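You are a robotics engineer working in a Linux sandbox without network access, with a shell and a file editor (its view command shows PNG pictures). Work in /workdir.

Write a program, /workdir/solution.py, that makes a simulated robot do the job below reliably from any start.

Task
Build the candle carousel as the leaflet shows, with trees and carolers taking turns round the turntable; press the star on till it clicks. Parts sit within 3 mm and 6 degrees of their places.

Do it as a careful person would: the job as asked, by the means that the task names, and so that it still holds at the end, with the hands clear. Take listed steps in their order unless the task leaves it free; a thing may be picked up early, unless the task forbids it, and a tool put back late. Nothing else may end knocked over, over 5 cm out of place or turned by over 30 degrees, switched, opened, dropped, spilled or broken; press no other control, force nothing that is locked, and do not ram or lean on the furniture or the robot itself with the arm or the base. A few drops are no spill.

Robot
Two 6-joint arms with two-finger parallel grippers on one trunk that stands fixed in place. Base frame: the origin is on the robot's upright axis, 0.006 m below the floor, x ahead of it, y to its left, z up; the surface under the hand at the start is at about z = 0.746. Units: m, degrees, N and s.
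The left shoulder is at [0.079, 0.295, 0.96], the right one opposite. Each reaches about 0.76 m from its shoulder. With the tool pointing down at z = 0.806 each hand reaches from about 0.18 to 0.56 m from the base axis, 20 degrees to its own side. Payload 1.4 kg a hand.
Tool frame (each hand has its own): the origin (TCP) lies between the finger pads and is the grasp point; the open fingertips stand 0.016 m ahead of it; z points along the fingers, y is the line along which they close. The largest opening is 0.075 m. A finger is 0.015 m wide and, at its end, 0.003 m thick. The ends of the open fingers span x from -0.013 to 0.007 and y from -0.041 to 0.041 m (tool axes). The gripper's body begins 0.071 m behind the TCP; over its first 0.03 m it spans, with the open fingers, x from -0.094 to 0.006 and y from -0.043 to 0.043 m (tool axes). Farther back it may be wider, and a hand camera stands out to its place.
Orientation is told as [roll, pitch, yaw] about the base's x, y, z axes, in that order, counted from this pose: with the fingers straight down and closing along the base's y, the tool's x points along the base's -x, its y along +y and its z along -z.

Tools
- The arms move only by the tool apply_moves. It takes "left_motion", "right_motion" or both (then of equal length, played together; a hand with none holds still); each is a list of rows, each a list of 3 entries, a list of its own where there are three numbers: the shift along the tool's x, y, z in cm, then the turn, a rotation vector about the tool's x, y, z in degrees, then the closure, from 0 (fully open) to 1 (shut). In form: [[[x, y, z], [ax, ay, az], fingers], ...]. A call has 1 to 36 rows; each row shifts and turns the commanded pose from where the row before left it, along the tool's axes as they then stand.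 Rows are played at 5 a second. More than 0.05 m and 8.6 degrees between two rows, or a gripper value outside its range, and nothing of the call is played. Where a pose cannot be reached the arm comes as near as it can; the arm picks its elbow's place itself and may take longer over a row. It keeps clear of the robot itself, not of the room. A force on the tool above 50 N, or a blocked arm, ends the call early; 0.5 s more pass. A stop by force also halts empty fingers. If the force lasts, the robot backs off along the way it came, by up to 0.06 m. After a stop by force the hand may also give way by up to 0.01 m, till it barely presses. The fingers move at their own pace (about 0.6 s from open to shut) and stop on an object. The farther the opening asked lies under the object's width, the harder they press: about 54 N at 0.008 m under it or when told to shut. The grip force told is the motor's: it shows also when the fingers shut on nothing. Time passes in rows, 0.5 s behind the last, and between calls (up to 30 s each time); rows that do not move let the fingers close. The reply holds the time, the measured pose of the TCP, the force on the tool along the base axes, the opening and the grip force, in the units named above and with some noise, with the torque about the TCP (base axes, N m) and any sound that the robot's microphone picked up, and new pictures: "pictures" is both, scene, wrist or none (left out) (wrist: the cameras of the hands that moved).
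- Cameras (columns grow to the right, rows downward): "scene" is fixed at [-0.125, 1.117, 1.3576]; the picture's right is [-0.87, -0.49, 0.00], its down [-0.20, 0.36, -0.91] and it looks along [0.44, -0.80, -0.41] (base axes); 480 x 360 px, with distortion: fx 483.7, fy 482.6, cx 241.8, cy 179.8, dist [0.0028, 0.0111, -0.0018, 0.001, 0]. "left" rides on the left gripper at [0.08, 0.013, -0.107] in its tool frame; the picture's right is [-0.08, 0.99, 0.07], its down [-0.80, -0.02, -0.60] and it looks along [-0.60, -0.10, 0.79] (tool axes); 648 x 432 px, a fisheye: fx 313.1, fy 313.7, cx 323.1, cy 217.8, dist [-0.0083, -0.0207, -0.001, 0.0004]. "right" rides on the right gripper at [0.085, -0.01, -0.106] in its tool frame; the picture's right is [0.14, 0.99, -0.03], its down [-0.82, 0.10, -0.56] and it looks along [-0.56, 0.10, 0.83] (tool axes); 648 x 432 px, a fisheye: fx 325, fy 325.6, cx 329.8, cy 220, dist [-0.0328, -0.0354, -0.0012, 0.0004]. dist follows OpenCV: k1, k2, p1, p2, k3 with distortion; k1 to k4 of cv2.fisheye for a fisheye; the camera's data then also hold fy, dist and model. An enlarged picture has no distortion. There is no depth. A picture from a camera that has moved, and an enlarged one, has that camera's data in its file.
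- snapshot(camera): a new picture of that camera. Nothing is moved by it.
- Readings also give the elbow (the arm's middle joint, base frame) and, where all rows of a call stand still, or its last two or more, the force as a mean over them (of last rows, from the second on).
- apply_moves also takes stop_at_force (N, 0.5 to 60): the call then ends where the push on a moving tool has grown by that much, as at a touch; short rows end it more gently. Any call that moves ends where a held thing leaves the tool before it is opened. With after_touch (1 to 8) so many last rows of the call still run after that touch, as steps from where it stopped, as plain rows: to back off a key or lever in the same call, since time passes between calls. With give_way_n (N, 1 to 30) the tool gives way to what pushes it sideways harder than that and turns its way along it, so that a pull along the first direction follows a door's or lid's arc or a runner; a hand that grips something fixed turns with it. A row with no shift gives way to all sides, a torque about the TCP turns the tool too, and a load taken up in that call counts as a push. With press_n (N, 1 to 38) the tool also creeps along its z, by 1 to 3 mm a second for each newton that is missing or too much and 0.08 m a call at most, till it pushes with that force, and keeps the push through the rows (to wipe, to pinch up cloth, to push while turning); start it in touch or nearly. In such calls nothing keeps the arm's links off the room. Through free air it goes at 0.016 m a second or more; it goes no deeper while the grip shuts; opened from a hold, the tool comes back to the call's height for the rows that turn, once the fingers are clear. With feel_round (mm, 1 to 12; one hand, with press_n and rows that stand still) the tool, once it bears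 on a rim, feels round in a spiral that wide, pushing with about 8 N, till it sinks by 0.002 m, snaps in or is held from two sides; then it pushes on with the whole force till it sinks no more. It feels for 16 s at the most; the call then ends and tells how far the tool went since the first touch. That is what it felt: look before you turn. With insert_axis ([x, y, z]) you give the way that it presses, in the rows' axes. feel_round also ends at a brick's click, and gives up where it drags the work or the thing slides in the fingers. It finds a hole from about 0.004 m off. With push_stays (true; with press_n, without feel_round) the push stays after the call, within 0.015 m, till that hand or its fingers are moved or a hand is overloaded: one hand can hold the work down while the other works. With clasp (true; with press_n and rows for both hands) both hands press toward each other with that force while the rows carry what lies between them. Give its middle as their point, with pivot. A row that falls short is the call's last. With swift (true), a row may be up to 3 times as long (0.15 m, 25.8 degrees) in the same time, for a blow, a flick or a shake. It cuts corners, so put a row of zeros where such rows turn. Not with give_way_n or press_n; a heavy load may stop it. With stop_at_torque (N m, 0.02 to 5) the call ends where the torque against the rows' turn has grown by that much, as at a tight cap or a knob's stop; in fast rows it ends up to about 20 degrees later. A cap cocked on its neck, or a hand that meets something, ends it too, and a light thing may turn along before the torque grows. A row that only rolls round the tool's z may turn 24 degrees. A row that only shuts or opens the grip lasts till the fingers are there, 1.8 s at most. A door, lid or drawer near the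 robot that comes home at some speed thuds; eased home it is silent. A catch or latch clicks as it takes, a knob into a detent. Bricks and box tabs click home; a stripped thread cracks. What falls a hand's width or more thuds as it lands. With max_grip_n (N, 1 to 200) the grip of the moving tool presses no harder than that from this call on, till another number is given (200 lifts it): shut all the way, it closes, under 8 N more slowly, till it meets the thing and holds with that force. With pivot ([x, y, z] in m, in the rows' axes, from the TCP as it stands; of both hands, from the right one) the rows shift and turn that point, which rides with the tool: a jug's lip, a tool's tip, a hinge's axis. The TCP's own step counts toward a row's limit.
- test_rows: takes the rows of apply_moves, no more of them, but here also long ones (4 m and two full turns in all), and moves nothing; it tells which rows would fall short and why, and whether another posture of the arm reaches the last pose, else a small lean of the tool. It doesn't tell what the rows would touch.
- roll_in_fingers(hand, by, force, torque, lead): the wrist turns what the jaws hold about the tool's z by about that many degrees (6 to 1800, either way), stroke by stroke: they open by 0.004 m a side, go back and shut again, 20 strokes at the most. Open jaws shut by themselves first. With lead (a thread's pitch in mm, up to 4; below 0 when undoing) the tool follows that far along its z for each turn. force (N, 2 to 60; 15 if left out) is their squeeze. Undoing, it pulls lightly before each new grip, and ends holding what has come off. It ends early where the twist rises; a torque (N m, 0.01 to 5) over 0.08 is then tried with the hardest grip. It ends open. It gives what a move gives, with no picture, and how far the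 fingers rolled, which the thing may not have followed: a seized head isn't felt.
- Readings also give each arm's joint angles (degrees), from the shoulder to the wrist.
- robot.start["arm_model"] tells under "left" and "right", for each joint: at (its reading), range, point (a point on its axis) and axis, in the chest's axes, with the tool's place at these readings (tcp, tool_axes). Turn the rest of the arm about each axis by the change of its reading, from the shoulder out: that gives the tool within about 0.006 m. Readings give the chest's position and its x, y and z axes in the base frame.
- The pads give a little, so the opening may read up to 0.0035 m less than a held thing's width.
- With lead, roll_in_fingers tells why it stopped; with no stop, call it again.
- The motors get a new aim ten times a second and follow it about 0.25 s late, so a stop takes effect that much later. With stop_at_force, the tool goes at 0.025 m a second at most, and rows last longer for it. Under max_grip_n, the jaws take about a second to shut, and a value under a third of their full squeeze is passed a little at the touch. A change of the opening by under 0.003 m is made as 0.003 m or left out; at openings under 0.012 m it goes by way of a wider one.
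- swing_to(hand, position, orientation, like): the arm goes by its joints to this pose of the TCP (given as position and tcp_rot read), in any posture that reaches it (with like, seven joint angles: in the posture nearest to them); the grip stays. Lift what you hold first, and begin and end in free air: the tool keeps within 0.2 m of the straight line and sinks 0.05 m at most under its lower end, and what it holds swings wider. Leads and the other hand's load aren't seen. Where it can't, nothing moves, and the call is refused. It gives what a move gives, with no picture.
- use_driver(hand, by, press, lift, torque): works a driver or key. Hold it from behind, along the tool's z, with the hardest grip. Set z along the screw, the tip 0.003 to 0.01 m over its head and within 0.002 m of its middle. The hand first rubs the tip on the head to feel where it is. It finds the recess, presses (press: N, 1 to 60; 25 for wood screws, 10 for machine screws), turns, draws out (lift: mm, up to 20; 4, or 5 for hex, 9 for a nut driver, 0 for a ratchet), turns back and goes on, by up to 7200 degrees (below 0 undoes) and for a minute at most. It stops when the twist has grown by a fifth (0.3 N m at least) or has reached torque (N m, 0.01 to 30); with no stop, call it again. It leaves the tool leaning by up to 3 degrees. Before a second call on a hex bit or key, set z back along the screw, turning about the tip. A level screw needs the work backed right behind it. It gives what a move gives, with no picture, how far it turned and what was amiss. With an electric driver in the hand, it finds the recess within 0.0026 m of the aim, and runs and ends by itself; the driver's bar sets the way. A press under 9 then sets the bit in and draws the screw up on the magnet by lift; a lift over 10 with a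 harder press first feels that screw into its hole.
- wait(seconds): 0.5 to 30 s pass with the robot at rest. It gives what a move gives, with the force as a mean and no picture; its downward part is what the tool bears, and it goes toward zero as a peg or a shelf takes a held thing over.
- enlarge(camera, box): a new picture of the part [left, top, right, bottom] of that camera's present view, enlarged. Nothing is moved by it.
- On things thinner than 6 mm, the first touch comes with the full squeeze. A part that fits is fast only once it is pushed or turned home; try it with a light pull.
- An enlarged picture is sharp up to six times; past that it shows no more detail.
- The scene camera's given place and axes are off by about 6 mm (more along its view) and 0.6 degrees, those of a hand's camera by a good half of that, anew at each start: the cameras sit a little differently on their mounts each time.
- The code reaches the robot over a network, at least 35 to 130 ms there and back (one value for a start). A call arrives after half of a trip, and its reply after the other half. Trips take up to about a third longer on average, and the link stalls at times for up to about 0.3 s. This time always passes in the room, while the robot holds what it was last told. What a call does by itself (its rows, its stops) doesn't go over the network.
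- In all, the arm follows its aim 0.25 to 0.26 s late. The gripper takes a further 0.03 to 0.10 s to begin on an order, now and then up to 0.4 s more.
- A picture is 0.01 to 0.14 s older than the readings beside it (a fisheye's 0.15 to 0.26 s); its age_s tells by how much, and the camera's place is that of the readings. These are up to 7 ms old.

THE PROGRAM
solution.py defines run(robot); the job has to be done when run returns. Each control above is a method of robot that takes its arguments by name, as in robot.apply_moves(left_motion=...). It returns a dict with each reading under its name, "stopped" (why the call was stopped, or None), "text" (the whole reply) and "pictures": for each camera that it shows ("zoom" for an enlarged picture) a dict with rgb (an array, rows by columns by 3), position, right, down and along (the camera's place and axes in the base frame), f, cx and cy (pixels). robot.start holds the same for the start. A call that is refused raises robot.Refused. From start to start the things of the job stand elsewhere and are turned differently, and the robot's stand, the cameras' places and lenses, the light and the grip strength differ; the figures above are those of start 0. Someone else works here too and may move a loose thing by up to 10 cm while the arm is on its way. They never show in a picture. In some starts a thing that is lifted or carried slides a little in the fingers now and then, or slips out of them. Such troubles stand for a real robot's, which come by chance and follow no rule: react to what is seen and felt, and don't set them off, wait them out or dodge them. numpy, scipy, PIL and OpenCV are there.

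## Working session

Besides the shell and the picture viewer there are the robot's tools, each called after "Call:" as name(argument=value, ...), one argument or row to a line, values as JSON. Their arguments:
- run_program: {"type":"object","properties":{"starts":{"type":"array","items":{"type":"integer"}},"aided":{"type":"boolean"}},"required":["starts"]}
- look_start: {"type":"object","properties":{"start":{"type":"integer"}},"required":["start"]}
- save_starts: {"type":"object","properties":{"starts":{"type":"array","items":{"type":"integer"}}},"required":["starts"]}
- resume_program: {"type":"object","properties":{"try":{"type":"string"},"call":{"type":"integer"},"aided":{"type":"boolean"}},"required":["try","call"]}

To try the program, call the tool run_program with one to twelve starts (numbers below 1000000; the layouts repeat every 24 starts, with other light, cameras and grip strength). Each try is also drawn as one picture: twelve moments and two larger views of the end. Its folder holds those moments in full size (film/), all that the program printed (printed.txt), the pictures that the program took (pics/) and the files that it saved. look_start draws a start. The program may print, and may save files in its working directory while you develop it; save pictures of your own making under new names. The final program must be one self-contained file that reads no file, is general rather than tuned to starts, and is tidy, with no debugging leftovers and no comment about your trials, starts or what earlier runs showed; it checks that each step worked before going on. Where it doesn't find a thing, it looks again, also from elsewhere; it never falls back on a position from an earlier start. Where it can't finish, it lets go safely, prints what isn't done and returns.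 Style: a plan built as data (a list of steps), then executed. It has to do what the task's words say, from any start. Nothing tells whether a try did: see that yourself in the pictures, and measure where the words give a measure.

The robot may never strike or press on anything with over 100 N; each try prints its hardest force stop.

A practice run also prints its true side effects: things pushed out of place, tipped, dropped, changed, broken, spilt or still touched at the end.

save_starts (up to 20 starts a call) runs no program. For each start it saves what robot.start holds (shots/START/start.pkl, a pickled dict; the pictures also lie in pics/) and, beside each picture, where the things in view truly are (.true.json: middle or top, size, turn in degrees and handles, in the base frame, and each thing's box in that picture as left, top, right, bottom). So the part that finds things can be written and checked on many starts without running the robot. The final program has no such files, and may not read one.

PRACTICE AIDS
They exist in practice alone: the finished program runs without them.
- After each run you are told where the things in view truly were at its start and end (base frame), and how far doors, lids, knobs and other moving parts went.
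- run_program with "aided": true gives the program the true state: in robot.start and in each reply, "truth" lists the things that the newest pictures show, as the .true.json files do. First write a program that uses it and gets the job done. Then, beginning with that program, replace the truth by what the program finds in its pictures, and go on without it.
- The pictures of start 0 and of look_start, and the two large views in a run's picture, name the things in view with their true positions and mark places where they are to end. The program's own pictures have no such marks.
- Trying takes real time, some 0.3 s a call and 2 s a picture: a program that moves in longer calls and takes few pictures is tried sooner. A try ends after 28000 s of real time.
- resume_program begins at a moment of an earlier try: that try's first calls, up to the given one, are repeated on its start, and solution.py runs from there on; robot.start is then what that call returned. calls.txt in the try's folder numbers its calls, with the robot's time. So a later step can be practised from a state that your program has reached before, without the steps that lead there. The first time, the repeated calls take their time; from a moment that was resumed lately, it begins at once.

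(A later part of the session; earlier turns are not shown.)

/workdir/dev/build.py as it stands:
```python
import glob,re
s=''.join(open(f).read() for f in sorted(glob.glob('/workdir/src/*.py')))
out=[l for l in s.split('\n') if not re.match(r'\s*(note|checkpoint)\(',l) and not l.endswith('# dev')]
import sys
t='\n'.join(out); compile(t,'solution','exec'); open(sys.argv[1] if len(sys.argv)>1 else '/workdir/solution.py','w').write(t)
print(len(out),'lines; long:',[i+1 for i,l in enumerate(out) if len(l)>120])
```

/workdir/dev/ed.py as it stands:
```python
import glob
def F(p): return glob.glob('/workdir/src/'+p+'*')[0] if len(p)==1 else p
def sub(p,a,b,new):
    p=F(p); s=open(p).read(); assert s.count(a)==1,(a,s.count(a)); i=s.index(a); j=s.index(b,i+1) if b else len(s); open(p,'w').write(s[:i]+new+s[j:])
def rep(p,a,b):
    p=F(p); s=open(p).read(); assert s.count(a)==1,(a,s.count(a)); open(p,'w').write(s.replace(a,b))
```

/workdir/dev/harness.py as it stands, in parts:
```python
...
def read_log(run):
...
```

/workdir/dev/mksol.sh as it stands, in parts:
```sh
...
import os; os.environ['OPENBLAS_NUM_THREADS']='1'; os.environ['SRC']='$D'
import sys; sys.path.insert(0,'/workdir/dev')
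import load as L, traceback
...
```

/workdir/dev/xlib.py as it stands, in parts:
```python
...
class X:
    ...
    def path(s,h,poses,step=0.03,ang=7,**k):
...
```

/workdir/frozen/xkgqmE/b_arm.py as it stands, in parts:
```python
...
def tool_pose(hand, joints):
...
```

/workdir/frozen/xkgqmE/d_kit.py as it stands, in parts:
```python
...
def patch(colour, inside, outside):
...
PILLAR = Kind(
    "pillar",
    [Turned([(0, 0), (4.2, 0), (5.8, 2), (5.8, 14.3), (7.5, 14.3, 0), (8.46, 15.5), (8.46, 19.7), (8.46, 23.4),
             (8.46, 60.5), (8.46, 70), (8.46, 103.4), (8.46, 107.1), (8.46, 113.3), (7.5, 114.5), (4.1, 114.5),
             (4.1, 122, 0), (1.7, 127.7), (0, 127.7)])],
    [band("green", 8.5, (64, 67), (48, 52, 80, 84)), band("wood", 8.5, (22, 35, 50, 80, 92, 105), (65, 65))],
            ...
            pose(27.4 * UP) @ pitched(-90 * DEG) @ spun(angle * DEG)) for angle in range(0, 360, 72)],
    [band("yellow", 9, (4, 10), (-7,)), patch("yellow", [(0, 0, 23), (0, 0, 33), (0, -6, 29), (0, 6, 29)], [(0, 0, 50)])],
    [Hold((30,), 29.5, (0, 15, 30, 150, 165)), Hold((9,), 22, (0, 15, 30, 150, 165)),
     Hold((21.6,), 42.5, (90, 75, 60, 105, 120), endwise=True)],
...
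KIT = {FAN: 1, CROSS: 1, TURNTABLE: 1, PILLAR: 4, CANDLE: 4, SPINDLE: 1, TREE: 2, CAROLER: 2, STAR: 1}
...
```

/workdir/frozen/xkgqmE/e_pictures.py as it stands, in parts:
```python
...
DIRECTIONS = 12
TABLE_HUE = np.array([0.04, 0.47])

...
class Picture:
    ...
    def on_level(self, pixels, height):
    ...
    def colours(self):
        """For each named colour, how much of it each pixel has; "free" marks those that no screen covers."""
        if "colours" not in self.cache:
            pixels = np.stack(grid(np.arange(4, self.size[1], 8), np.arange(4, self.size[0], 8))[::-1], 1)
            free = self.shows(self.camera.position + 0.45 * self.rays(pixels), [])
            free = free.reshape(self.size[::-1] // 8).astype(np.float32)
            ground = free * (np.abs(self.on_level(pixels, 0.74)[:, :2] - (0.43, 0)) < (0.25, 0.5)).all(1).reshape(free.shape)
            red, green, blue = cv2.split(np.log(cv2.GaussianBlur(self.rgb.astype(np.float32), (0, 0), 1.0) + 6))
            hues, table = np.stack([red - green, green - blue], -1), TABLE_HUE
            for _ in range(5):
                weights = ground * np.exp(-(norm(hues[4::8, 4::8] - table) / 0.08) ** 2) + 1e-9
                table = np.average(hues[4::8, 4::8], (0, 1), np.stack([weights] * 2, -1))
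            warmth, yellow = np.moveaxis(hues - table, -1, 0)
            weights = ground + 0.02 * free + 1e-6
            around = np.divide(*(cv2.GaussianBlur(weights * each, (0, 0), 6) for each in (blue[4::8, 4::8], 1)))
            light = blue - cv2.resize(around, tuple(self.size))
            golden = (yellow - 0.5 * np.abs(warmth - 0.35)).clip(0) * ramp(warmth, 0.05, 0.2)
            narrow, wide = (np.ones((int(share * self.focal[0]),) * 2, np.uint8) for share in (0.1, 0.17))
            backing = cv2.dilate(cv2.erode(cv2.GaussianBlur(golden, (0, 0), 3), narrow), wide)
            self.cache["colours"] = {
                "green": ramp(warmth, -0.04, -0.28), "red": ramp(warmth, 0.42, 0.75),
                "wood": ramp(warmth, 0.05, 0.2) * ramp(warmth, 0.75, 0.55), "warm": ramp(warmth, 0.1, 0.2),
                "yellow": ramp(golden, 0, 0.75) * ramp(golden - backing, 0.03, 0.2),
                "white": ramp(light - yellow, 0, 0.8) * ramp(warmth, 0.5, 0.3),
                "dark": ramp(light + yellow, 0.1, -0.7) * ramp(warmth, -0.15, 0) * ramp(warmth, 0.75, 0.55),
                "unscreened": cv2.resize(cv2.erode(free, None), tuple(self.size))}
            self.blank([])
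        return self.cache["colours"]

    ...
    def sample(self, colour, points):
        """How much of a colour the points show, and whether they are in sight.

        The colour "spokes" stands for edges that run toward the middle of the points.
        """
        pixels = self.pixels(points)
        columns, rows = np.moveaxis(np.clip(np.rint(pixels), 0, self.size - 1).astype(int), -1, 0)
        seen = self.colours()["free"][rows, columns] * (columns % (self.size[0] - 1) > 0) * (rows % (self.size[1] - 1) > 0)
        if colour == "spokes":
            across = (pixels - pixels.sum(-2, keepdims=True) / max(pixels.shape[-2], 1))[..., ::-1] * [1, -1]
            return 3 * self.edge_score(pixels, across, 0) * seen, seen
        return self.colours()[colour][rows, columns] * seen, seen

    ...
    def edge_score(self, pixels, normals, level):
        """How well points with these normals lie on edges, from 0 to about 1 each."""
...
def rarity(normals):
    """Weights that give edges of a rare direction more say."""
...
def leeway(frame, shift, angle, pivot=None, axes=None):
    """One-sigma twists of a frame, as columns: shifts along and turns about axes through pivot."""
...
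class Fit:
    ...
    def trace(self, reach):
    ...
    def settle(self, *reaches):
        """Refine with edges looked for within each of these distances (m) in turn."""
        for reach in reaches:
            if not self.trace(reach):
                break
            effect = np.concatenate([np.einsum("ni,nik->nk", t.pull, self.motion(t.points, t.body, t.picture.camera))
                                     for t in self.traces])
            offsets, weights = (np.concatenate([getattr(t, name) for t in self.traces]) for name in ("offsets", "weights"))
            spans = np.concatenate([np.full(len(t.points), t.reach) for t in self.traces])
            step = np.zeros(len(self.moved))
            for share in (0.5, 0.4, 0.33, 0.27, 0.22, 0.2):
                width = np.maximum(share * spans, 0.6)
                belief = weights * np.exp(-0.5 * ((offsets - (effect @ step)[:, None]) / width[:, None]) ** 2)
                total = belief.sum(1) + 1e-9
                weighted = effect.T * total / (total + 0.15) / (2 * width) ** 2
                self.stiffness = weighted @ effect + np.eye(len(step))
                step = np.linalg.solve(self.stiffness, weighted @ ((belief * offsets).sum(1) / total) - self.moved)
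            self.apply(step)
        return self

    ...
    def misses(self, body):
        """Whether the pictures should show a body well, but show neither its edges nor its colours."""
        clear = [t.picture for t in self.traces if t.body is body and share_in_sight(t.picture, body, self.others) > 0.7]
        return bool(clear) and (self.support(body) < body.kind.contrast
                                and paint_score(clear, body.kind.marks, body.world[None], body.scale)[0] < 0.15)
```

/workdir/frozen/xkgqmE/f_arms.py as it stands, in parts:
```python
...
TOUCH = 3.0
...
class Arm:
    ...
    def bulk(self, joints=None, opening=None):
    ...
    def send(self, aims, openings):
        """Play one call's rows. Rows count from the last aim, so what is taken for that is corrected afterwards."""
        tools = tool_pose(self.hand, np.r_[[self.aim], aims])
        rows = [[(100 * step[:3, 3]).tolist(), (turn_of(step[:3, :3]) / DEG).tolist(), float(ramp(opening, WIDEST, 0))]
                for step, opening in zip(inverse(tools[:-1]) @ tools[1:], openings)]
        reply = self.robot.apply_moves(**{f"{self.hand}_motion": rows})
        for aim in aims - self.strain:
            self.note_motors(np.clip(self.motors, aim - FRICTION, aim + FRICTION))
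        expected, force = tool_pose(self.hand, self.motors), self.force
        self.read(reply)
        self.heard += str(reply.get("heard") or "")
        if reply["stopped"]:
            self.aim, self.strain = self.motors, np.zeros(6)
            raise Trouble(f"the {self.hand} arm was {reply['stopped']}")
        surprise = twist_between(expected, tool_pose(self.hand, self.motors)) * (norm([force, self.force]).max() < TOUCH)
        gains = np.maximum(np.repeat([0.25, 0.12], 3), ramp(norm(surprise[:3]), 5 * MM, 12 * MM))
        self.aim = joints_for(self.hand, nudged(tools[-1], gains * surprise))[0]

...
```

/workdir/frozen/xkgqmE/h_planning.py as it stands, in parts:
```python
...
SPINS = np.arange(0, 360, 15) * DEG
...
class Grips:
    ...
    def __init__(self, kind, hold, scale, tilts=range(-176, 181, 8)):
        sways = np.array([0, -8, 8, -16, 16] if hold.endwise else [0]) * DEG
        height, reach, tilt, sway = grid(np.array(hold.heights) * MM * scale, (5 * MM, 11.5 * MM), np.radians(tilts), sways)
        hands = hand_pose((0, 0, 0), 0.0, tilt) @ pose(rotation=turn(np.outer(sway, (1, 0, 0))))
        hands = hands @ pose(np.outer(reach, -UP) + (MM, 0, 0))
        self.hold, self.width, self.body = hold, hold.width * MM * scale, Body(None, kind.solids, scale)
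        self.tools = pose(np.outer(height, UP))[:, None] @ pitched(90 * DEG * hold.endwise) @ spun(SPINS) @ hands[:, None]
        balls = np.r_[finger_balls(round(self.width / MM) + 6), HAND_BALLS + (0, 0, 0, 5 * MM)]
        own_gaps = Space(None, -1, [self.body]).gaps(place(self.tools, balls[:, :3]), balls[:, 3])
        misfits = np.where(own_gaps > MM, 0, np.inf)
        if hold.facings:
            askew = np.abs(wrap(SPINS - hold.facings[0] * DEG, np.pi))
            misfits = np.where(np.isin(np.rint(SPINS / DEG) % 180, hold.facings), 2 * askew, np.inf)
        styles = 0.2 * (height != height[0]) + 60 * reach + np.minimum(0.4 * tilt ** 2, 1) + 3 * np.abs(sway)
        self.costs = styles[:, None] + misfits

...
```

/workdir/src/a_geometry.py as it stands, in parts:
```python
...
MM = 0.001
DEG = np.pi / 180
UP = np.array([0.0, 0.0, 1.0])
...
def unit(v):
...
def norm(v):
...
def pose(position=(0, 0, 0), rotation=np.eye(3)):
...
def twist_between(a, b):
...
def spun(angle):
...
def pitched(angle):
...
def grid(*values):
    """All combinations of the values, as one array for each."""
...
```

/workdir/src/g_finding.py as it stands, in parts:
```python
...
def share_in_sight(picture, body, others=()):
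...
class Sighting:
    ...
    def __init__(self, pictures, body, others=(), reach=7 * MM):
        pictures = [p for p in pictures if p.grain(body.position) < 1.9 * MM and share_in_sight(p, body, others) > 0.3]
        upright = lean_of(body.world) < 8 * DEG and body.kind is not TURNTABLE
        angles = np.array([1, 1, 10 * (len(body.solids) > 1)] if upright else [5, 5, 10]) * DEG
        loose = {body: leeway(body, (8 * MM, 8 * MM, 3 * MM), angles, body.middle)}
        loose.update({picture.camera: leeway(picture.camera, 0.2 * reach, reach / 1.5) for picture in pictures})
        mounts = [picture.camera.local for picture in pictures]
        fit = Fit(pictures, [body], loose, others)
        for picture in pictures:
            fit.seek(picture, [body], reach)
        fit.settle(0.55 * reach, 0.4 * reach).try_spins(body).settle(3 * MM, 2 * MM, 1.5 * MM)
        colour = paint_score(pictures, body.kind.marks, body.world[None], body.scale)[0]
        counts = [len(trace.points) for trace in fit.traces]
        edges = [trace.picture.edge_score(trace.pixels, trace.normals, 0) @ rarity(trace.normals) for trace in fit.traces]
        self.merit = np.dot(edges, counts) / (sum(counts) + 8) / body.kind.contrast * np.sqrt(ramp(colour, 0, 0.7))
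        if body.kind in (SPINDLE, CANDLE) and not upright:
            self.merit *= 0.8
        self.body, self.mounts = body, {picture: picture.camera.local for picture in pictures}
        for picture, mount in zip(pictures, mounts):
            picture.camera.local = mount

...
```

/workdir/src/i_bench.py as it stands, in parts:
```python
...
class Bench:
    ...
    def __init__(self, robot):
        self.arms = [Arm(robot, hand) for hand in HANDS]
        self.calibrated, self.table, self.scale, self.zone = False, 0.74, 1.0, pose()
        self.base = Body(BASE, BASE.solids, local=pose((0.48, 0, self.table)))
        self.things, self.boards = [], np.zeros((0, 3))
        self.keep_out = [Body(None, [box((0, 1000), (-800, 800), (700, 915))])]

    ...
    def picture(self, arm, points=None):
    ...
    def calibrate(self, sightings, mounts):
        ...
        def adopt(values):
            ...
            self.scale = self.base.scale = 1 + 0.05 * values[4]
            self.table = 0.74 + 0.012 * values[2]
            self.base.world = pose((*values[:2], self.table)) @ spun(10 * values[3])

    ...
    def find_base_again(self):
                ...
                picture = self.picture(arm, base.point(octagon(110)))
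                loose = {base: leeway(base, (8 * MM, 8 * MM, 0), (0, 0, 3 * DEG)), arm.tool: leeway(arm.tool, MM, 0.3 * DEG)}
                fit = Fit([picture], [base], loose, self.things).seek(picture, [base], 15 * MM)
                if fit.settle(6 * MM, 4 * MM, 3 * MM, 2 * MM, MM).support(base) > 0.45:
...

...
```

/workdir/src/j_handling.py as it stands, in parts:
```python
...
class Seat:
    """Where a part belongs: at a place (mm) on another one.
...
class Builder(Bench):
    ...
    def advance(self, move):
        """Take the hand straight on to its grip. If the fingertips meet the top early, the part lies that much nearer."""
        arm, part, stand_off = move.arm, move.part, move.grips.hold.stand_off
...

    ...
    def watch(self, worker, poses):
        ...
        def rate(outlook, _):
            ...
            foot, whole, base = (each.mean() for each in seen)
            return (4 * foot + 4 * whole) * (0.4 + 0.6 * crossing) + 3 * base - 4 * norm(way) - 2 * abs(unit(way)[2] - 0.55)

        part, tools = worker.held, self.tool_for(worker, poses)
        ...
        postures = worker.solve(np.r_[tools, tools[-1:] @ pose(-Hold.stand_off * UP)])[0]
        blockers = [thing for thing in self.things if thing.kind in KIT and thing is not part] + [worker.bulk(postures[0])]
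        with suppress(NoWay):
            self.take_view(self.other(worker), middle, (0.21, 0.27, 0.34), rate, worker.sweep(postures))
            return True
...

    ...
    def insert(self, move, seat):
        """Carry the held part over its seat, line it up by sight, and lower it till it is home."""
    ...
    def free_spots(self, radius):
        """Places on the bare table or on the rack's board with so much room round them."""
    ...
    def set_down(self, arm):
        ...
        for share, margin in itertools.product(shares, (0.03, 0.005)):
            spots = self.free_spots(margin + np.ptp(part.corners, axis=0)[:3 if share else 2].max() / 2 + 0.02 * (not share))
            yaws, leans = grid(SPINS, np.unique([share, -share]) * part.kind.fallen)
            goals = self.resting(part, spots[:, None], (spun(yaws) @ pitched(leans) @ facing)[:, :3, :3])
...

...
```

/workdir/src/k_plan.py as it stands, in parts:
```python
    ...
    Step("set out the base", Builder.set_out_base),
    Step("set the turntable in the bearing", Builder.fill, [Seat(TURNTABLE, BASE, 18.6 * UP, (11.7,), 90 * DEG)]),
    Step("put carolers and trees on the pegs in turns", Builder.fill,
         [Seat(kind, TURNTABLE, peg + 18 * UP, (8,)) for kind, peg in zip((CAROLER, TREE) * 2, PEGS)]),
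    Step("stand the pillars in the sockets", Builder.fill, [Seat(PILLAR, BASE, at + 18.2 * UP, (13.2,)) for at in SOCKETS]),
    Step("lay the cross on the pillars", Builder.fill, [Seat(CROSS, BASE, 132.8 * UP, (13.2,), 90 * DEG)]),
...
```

```bash
cd /workdir/dev && cat > /tmp/e.py <<'E'
import sys; sys.path.insert(0,'/workdir/dev')
from ed import *
rep('d','''(-7,)), patch("yellow", [(0, 0, 23)''','''(-7,)),
     patch("yellow", [(0, 0, 23)''')
rep('e','''            ground = free * (np.abs(self.on_level(pixels, 0.74)[:, :2] - (0.43, 0)) < (0.25, 0.5)).all(1).reshape(free.shape)
''','''            on_table = (np.abs(self.on_level(pixels, TABLE_HEIGHT)[:, :2] - (0.43, 0)) < (0.25, 0.5)).all(1)
            ground = free * on_table.reshape(free.shape)
''')
rep('e','TABLE_HUE = np','TABLE_HEIGHT = 0.74\nTABLE_HUE = np')
rep('i','False, 0.74, 1.0, pose()','False, TABLE_HEIGHT, 1.0, pose()')
rep('i','self.table = 0.74 + 0.012','self.table = TABLE_HEIGHT + 0.012')
rep('e','''        seen = self.colours()["free"][rows, columns] * (columns % (self.size[0] - 1) > 0) * (rows % (self.size[1] - 1) > 0)
''','''        within = (columns % (self.size[0] - 1) > 0) & (rows % (self.size[1] - 1) > 0)
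        seen = self.colours()["free"][rows, columns] * within
''')
rep('e','''            offsets, weights = (np.concatenate([getattr(t, name) for t in self.traces]) for name in ("offsets", "weights"))
''','''            offsets = np.concatenate([t.offsets for t in self.traces])
            weights = np.concatenate([t.weights for t in self.traces])
''')
rep('e','''if t.body is body and share_in_sight(t.picture, body, self.others) > 0.7]''','''
                 if t.body is body and share_in_sight(t.picture, body, self.others) > 0.7]''')
rep('e','for t in self.traces \n','for t in self.traces\n')
rep('f','''        surprise = twist_between(expected, tool_pose(self.hand, self.motors)) * (norm([force, self.force]).max() < TOUCH)
''','''        in_free_air = norm([force, self.force]).max() < TOUCH
        surprise = twist_between(expected, tool_pose(self.hand, self.motors)) * in_free_air
''')
rep('g','''[trace.picture.edge_score(trace.pixels, trace.normals, 0) @ rarity(trace.normals) for trace in fit.traces]''','''[t.picture.edge_score(t.pixels, t.normals, 0) @ rarity(t.normals) for t in fit.traces]''')
rep('h','''        height, reach, tilt, sway = grid(np.array(hold.heights) * MM * scale, (5 * MM, 11.5 * MM), np.radians(tilts), sways)
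''','''        heights = np.array(hold.heights) * MM * scale
        height, reach, tilt, sway = grid(heights, (5 * MM, 11.5 * MM), np.radians(tilts), sways)
''')
rep('h','''        self.tools = pose(np.outer(height, UP))[:, None] @ pitched(90 * DEG * hold.endwise) @ spun(SPINS) @ hands[:, None]
''','''        cores = pose(np.outer(height, UP)) @ pitched(90 * DEG * hold.endwise)
        self.tools = cores[:, None] @ spun(SPINS) @ hands[:, None]
''')
rep('i','''(0, 0, 3 * DEG)), arm.tool: leeway(arm.tool, MM, 0.3 * DEG)}''','''(0, 0, 3 * DEG)),
                         arm.tool: leeway(arm.tool, MM, 0.3 * DEG)}''')
rep('j','''"""Take the hand straight on to its grip. If the fingertips meet the top early, the part lies that much nearer."""''','''"""Take the hand straight to its grip. If the fingertips land early, a lying part is that much nearer."""''')
rep('j','''            return (4 * foot + 4 * whole) * (0.4 + 0.6 * crossing) + 3 * base - 4 * norm(way) - 2 * abs(unit(way)[2] - 0.55)
''','''            sight = 4 * (foot + whole) * (0.4 + 0.6 * crossing) + 3 * base
            return sight - 4 * norm(way) - 2 * abs(unit(way)[2] - 0.55)
''')
rep('j','''        blockers = [thing for thing in self.things if thing.kind in KIT and thing is not part] + [worker.bulk(postures[0])]
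''','''        blockers = [thing for thing in self.things if thing.kind in KIT and thing is not part]
        blockers.append(worker.bulk(postures[0]))
''')
rep('j','''            spots = self.free_spots(margin + np.ptp(part.corners, axis=0)[:3 if share else 2].max() / 2 + 0.02 * (not share))
''','''            sizes = np.ptp(part.corners, axis=0)
            spots = self.free_spots(margin + (sizes.max() / 2 if share else sizes[:2].max() / 2 + 0.02))
''')
rep('k','''Builder.fill, [Seat(PILLAR''','''Builder.fill,
         [Seat(PILLAR''')
E
python /tmp/e.py && python build.py
```

```text
2362 lines; long: []
```

Call:
run_program(
  starts=[61,62],
)

```text
start 61: the program ran to its end; ended at 893 s after 611 calls; force stops 0; side effects: none; picture: runs/027_start61/film.png
truly, at the start (base frame, m): carousel base middle [0.506, -0.023, 0.755], turned -105.0 degrees; carousel turntable middle [0.284, -0.344, 0.766], turned -136.0 degrees; green fir tree middle [0.434, 0.364, 0.766], turned 90.0 degrees; red caroler middle [0.478, 0.341, 0.764], turned -10.0 degrees; green fir tree middle [0.505, 0.377, 0.766], turned -83.0 degrees; red caroler middle [0.405, 0.241, 0.769], turned -11.0 degrees; carousel pillar middle [0.595, 0.283, 0.806], turned 161.0 degrees; carousel candle middle [0.539, 0.292, 0.778], turned -17.0 degrees; carousel pillar middle [0.586, 0.23, 0.806], turned 143.0 degrees; carousel candle middle [0.507, 0.226, 0.778], turned -165.0 degrees; carousel pillar middle [0.577, 0.176, 0.806], turned -37.0 degrees; carousel candle middle [0.522, 0.185, 0.778], turned -32.0 degrees; carousel pillar middle [0.568, 0.122, 0.806], turned -99.0 degrees; carousel candle middle [0.513, 0.132, 0.778], turned -99.0 degrees; carousel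 cross middle [0.346, -0.214, 0.757], turned -101.0 degrees; carousel spindle middle [0.422, 0.265, 0.819], turned 28.0 degrees
truly, at the end (base frame, m): carousel base middle [0.408, -0.016, 0.755], turned -105.0 degrees; carousel turntable middle [0.409, -0.016, 0.778], turned -13.0 degrees; green fir tree middle [0.415, 0.013, 0.801], turned -28.0 degrees; red caroler middle [0.438, -0.023, 0.798], turned 35.0 degrees; green fir tree middle [0.401, -0.045, 0.801], turned 156.0 degrees; red caroler middle [0.38, -0.01, 0.798], turned 175.0 degrees; carousel pillar middle [0.44, -0.071, 0.817], turned 128.0 degrees; carousel candle middle [0.388, -0.093, 0.79], turned -63.0 degrees; carousel pillar middle [0.464, 0.016, 0.817], turned 142.0 degrees; carousel candle middle [0.429, 0.061, 0.79], turned 162.0 degrees; carousel pillar middle [0.353, -0.048, 0.817], turned -68.0 degrees; carousel candle middle [0.332, 0.005, 0.79], turned -63.0 degrees; carousel pillar middle [0.376, 0.039, 0.817], turned -130.0 degrees; carousel candle middle [0.485, -0.036, 0.79], turned 5.0 degrees; carousel cross middle [0.409, -0.016, 0.876], turned -15.0 degrees; carousel spindle middle [0.408, -0.016, 0.848], turned -17.0 degrees
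Could not put carolers and trees on the pegs in turns: the left arm was stopped in row 10 (left hand): the held thing left the tool; the commanded pose is now the measured one.
The carousel is built.

start 62: the program ran to its end; ended at 811 s after 566 calls; force stops 0; side effects: none; picture: runs/027_start62/film.png
truly, at the start (base frame, m): carousel base middle [0.471, -0.05, 0.748], turned -85.0 degrees; carousel turntable middle [0.319, -0.406, 0.759], turned -105.0 degrees; green fir tree middle [0.325, 0.336, 0.759], turned 62.0 degrees; red caroler middle [0.428, 0.316, 0.757], turned -87.0 degrees; green fir tree middle [0.262, 0.173, 0.759], turned 39.0 degrees; red caroler middle [0.387, 0.292, 0.762], turned -23.0 degrees; carousel pillar middle [0.535, 0.25, 0.799], turned 23.0 degrees; carousel candle middle [0.46, 0.269, 0.771], turned 15.0 degrees; carousel pillar middle [0.51, 0.21, 0.799], turned -156.0 degrees; carousel candle middle [0.455, 0.215, 0.771], turned -179.0 degrees; carousel pillar middle [0.505, 0.156, 0.799], turned -28.0 degrees; carousel candle middle [0.427, 0.153, 0.771], turned 91.0 degrees; carousel pillar middle [0.5, 0.102, 0.799], turned -95.0 degrees; carousel candle middle [0.445, 0.107, 0.771], turned -95.0 degrees; carousel cross middle [0.352, -0.305, 0.75], turned -105.0 degrees; carousel spindle middle [0.328, 0.261, 0.812], turned 52.0 degrees
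truly, at the end (base frame, m): carousel base middle [0.388, -0.036, 0.748], turned -85.0 degrees; carousel turntable middle [0.388, -0.036, 0.771], turned -78.0 degrees; green fir tree middle [0.359, -0.042, 0.794], turned -83.0 degrees; red caroler middle [0.394, -0.065, 0.791], turned -96.0 degrees; green fir tree middle [0.417, -0.03, 0.794], turned 2.0 degrees; red caroler middle [0.382, -0.007, 0.791], turned -19.0 degrees; carousel pillar middle [0.339, 0.004, 0.81], turned -18.0 degrees; carousel candle middle [0.38, 0.043, 0.782], turned -71.0 degrees; carousel pillar middle [0.429, 0.012, 0.81], turned 118.0 degrees; carousel candle middle [0.308, -0.043, 0.782], turned 141.0 degrees; carousel pillar middle [0.347, -0.085, 0.81], turned -83.0 degrees; carousel candle middle [0.467, -0.029, 0.782], turned 66.0 degrees; carousel pillar middle [0.436, -0.077, 0.81], turned -136.0 degrees; carousel candle middle [0.395, -0.116, 0.782], turned -45.0 degrees; carousel cross middle [0.388, -0.037, 0.869], turned -85.0 degrees; carousel spindle middle [0.387, -0.037, 0.841], turned -4.0 degrees
The carousel is built.
```

View /workdir/runs/027_start61/film.png

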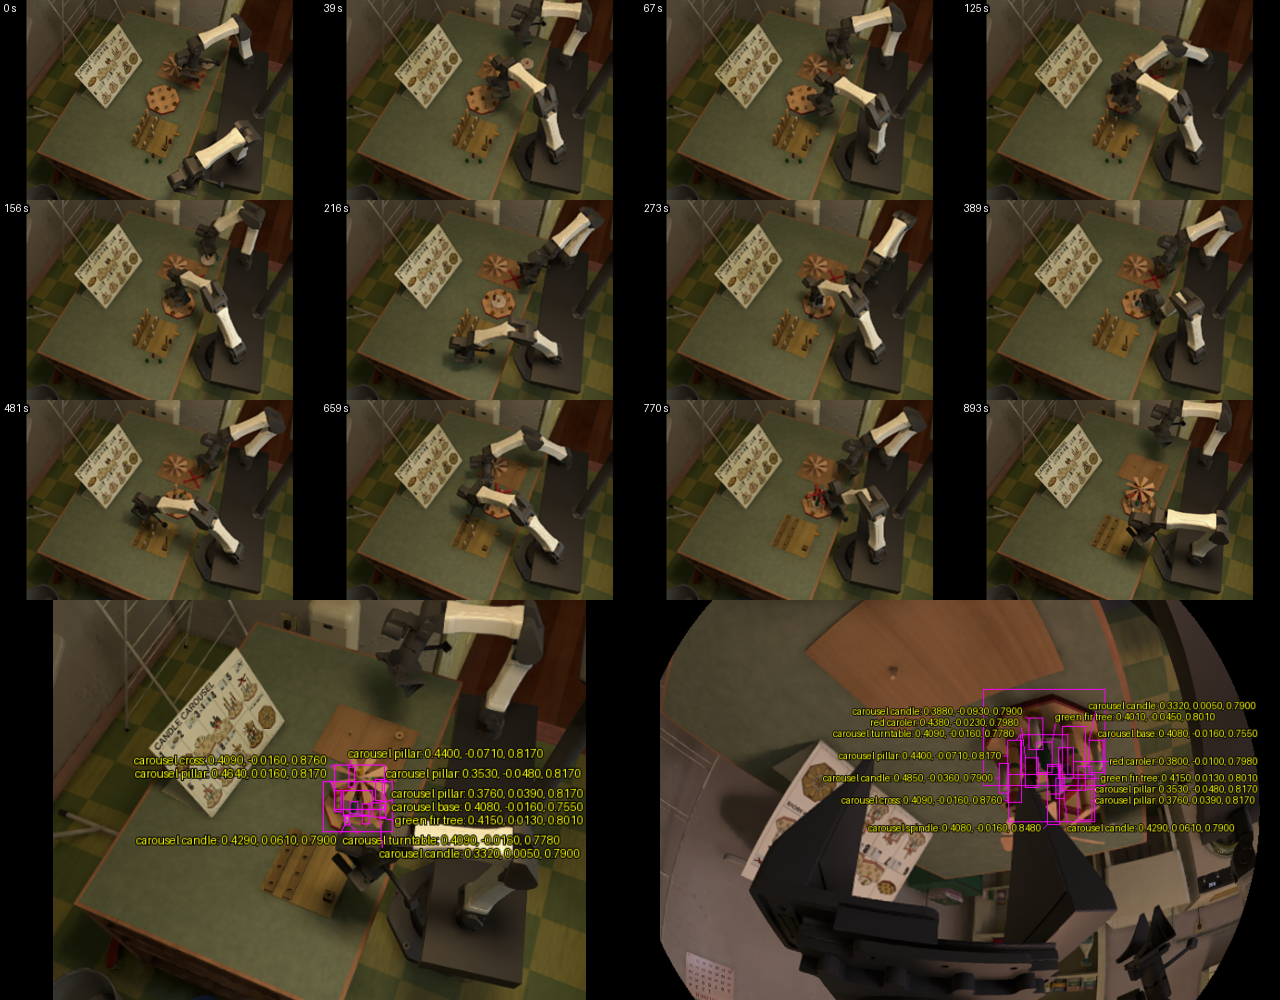

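```bash
ls /workdir/runs/027_start61 /workdir/runs/027_start61/film; grep -n 'left the tool' /workdir/runs/027_start61/calls.txt | cut -c1-300; head -c 600 /workdir/runs/027_start61/calls.txt
```

```text
/workdir/runs/027_start61:
calls.txt
film
film.png
pics
printed.txt
solution.py

/workdir/runs/027_start61/film:
00_0s.png
01_39s.png
02_67s.png
03_125s.png
04_156s.png
05_216s.png
06_273s.png
07_389s.png
08_481s.png
09_659s.png
10_770s.png
11_893s.png
1 2.2 s apply_moves
2 4.5 s apply_moves
3 5.9 s apply_moves
4 7.5 s apply_moves
5 7.7 s enlarge
6 7.9 s enlarge
7 9.5 s apply_moves
8 9.6 s snapshot
9 10.1 s enlarge
10 13.2 s apply_moves
11 14.7 s apply_moves
12 14.8 s enlarge
13 18.5 s apply_moves
14 18.6 s enlarge
15 21.3 s apply_moves
16 21.5 s enlarge
17 25.0 s apply_moves
18 25.1 s enlarge
19 30.7 s apply_moves
20 30.9 s snapshot
21 31.7 s enlarge
22 35.1 s apply_moves
23 35.2 s enlarge
24 39.3 s apply_moves
25 39.5 s enlarge
26 42.7 s apply_moves
27 42.9 s enlarge
28 46.8 s apply_moves
29 47.0 s enlarge
30 50.2 s apply_moves
31 50.3 s s
```

```bash
cd /workdir/runs; for r in 027_start61 027_start62 026_start55 026_start57 026_start60; do ls -lt --time-style=full-iso $r/pics | awk 'NR==2{print $7,$9} END{print $7,$9,NR}' | tr '\n' ' '; echo; done; df -h /workdir | tail -1; du -sh /workdir/runs; cd ../dev; python - <<'E'
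from harness import *
for r in ('026_start55','026_start57','026_start60'):
    L=read_log(r); print(r, L[-1][3]-L[0][3], L[-1][4]-L[0][4], len(L))
E
sh mksol.sh '' '' '' '' 6; tail -12 ../solution.py
```

```text
00:00:00.000000000 000_left.json 00:00:00.000000000 660_zoom.png 541 
00:00:00.000000000 000_left.json 00:00:00.000000000 612_zoom.png 487 
00:00:00.000000000 000_left.json 00:00:00.000000000 682_zoom.png 547 
00:00:00.000000000 000_left.json 00:00:00.000000000 677_zoom.png 545 
00:00:00.000000000 000_left.json 00:00:00.000000000 564_zoom.png 469 
/dev/vda        252G  7.0G   75G   9% /
5.0G	/workdir/runs
026_start55 1502.6442828178406 156.856540565 635
026_start57 1374.0384726524353 143.221772064 629
026_start60 1207.3025817871094 121.222437672 521
import load as L, traceback
def run(robot):
    robot=L.begin(robot,0); RUN=''; L.RESUMED=L.restore(RUN,0,robot) if RUN else L.Builder(robot)
    if RUN: L.Builder.__init__=lambda *a: None
    L.FRUITLESS_ROUNDS=6; inner=L.carry_out; first=[0]
    def carry_out(b,steps):
        k,first[0]=first[0],0
        return inner(b,steps[k:99] if len(steps)>1 else steps)
    L.carry_out=carry_out
    try: L.run(robot)
    except Exception: L.note('CRASH',traceback.format_exc()[-900:])
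    L.note('END'); L.checkpoint(L.RESUMED)
```

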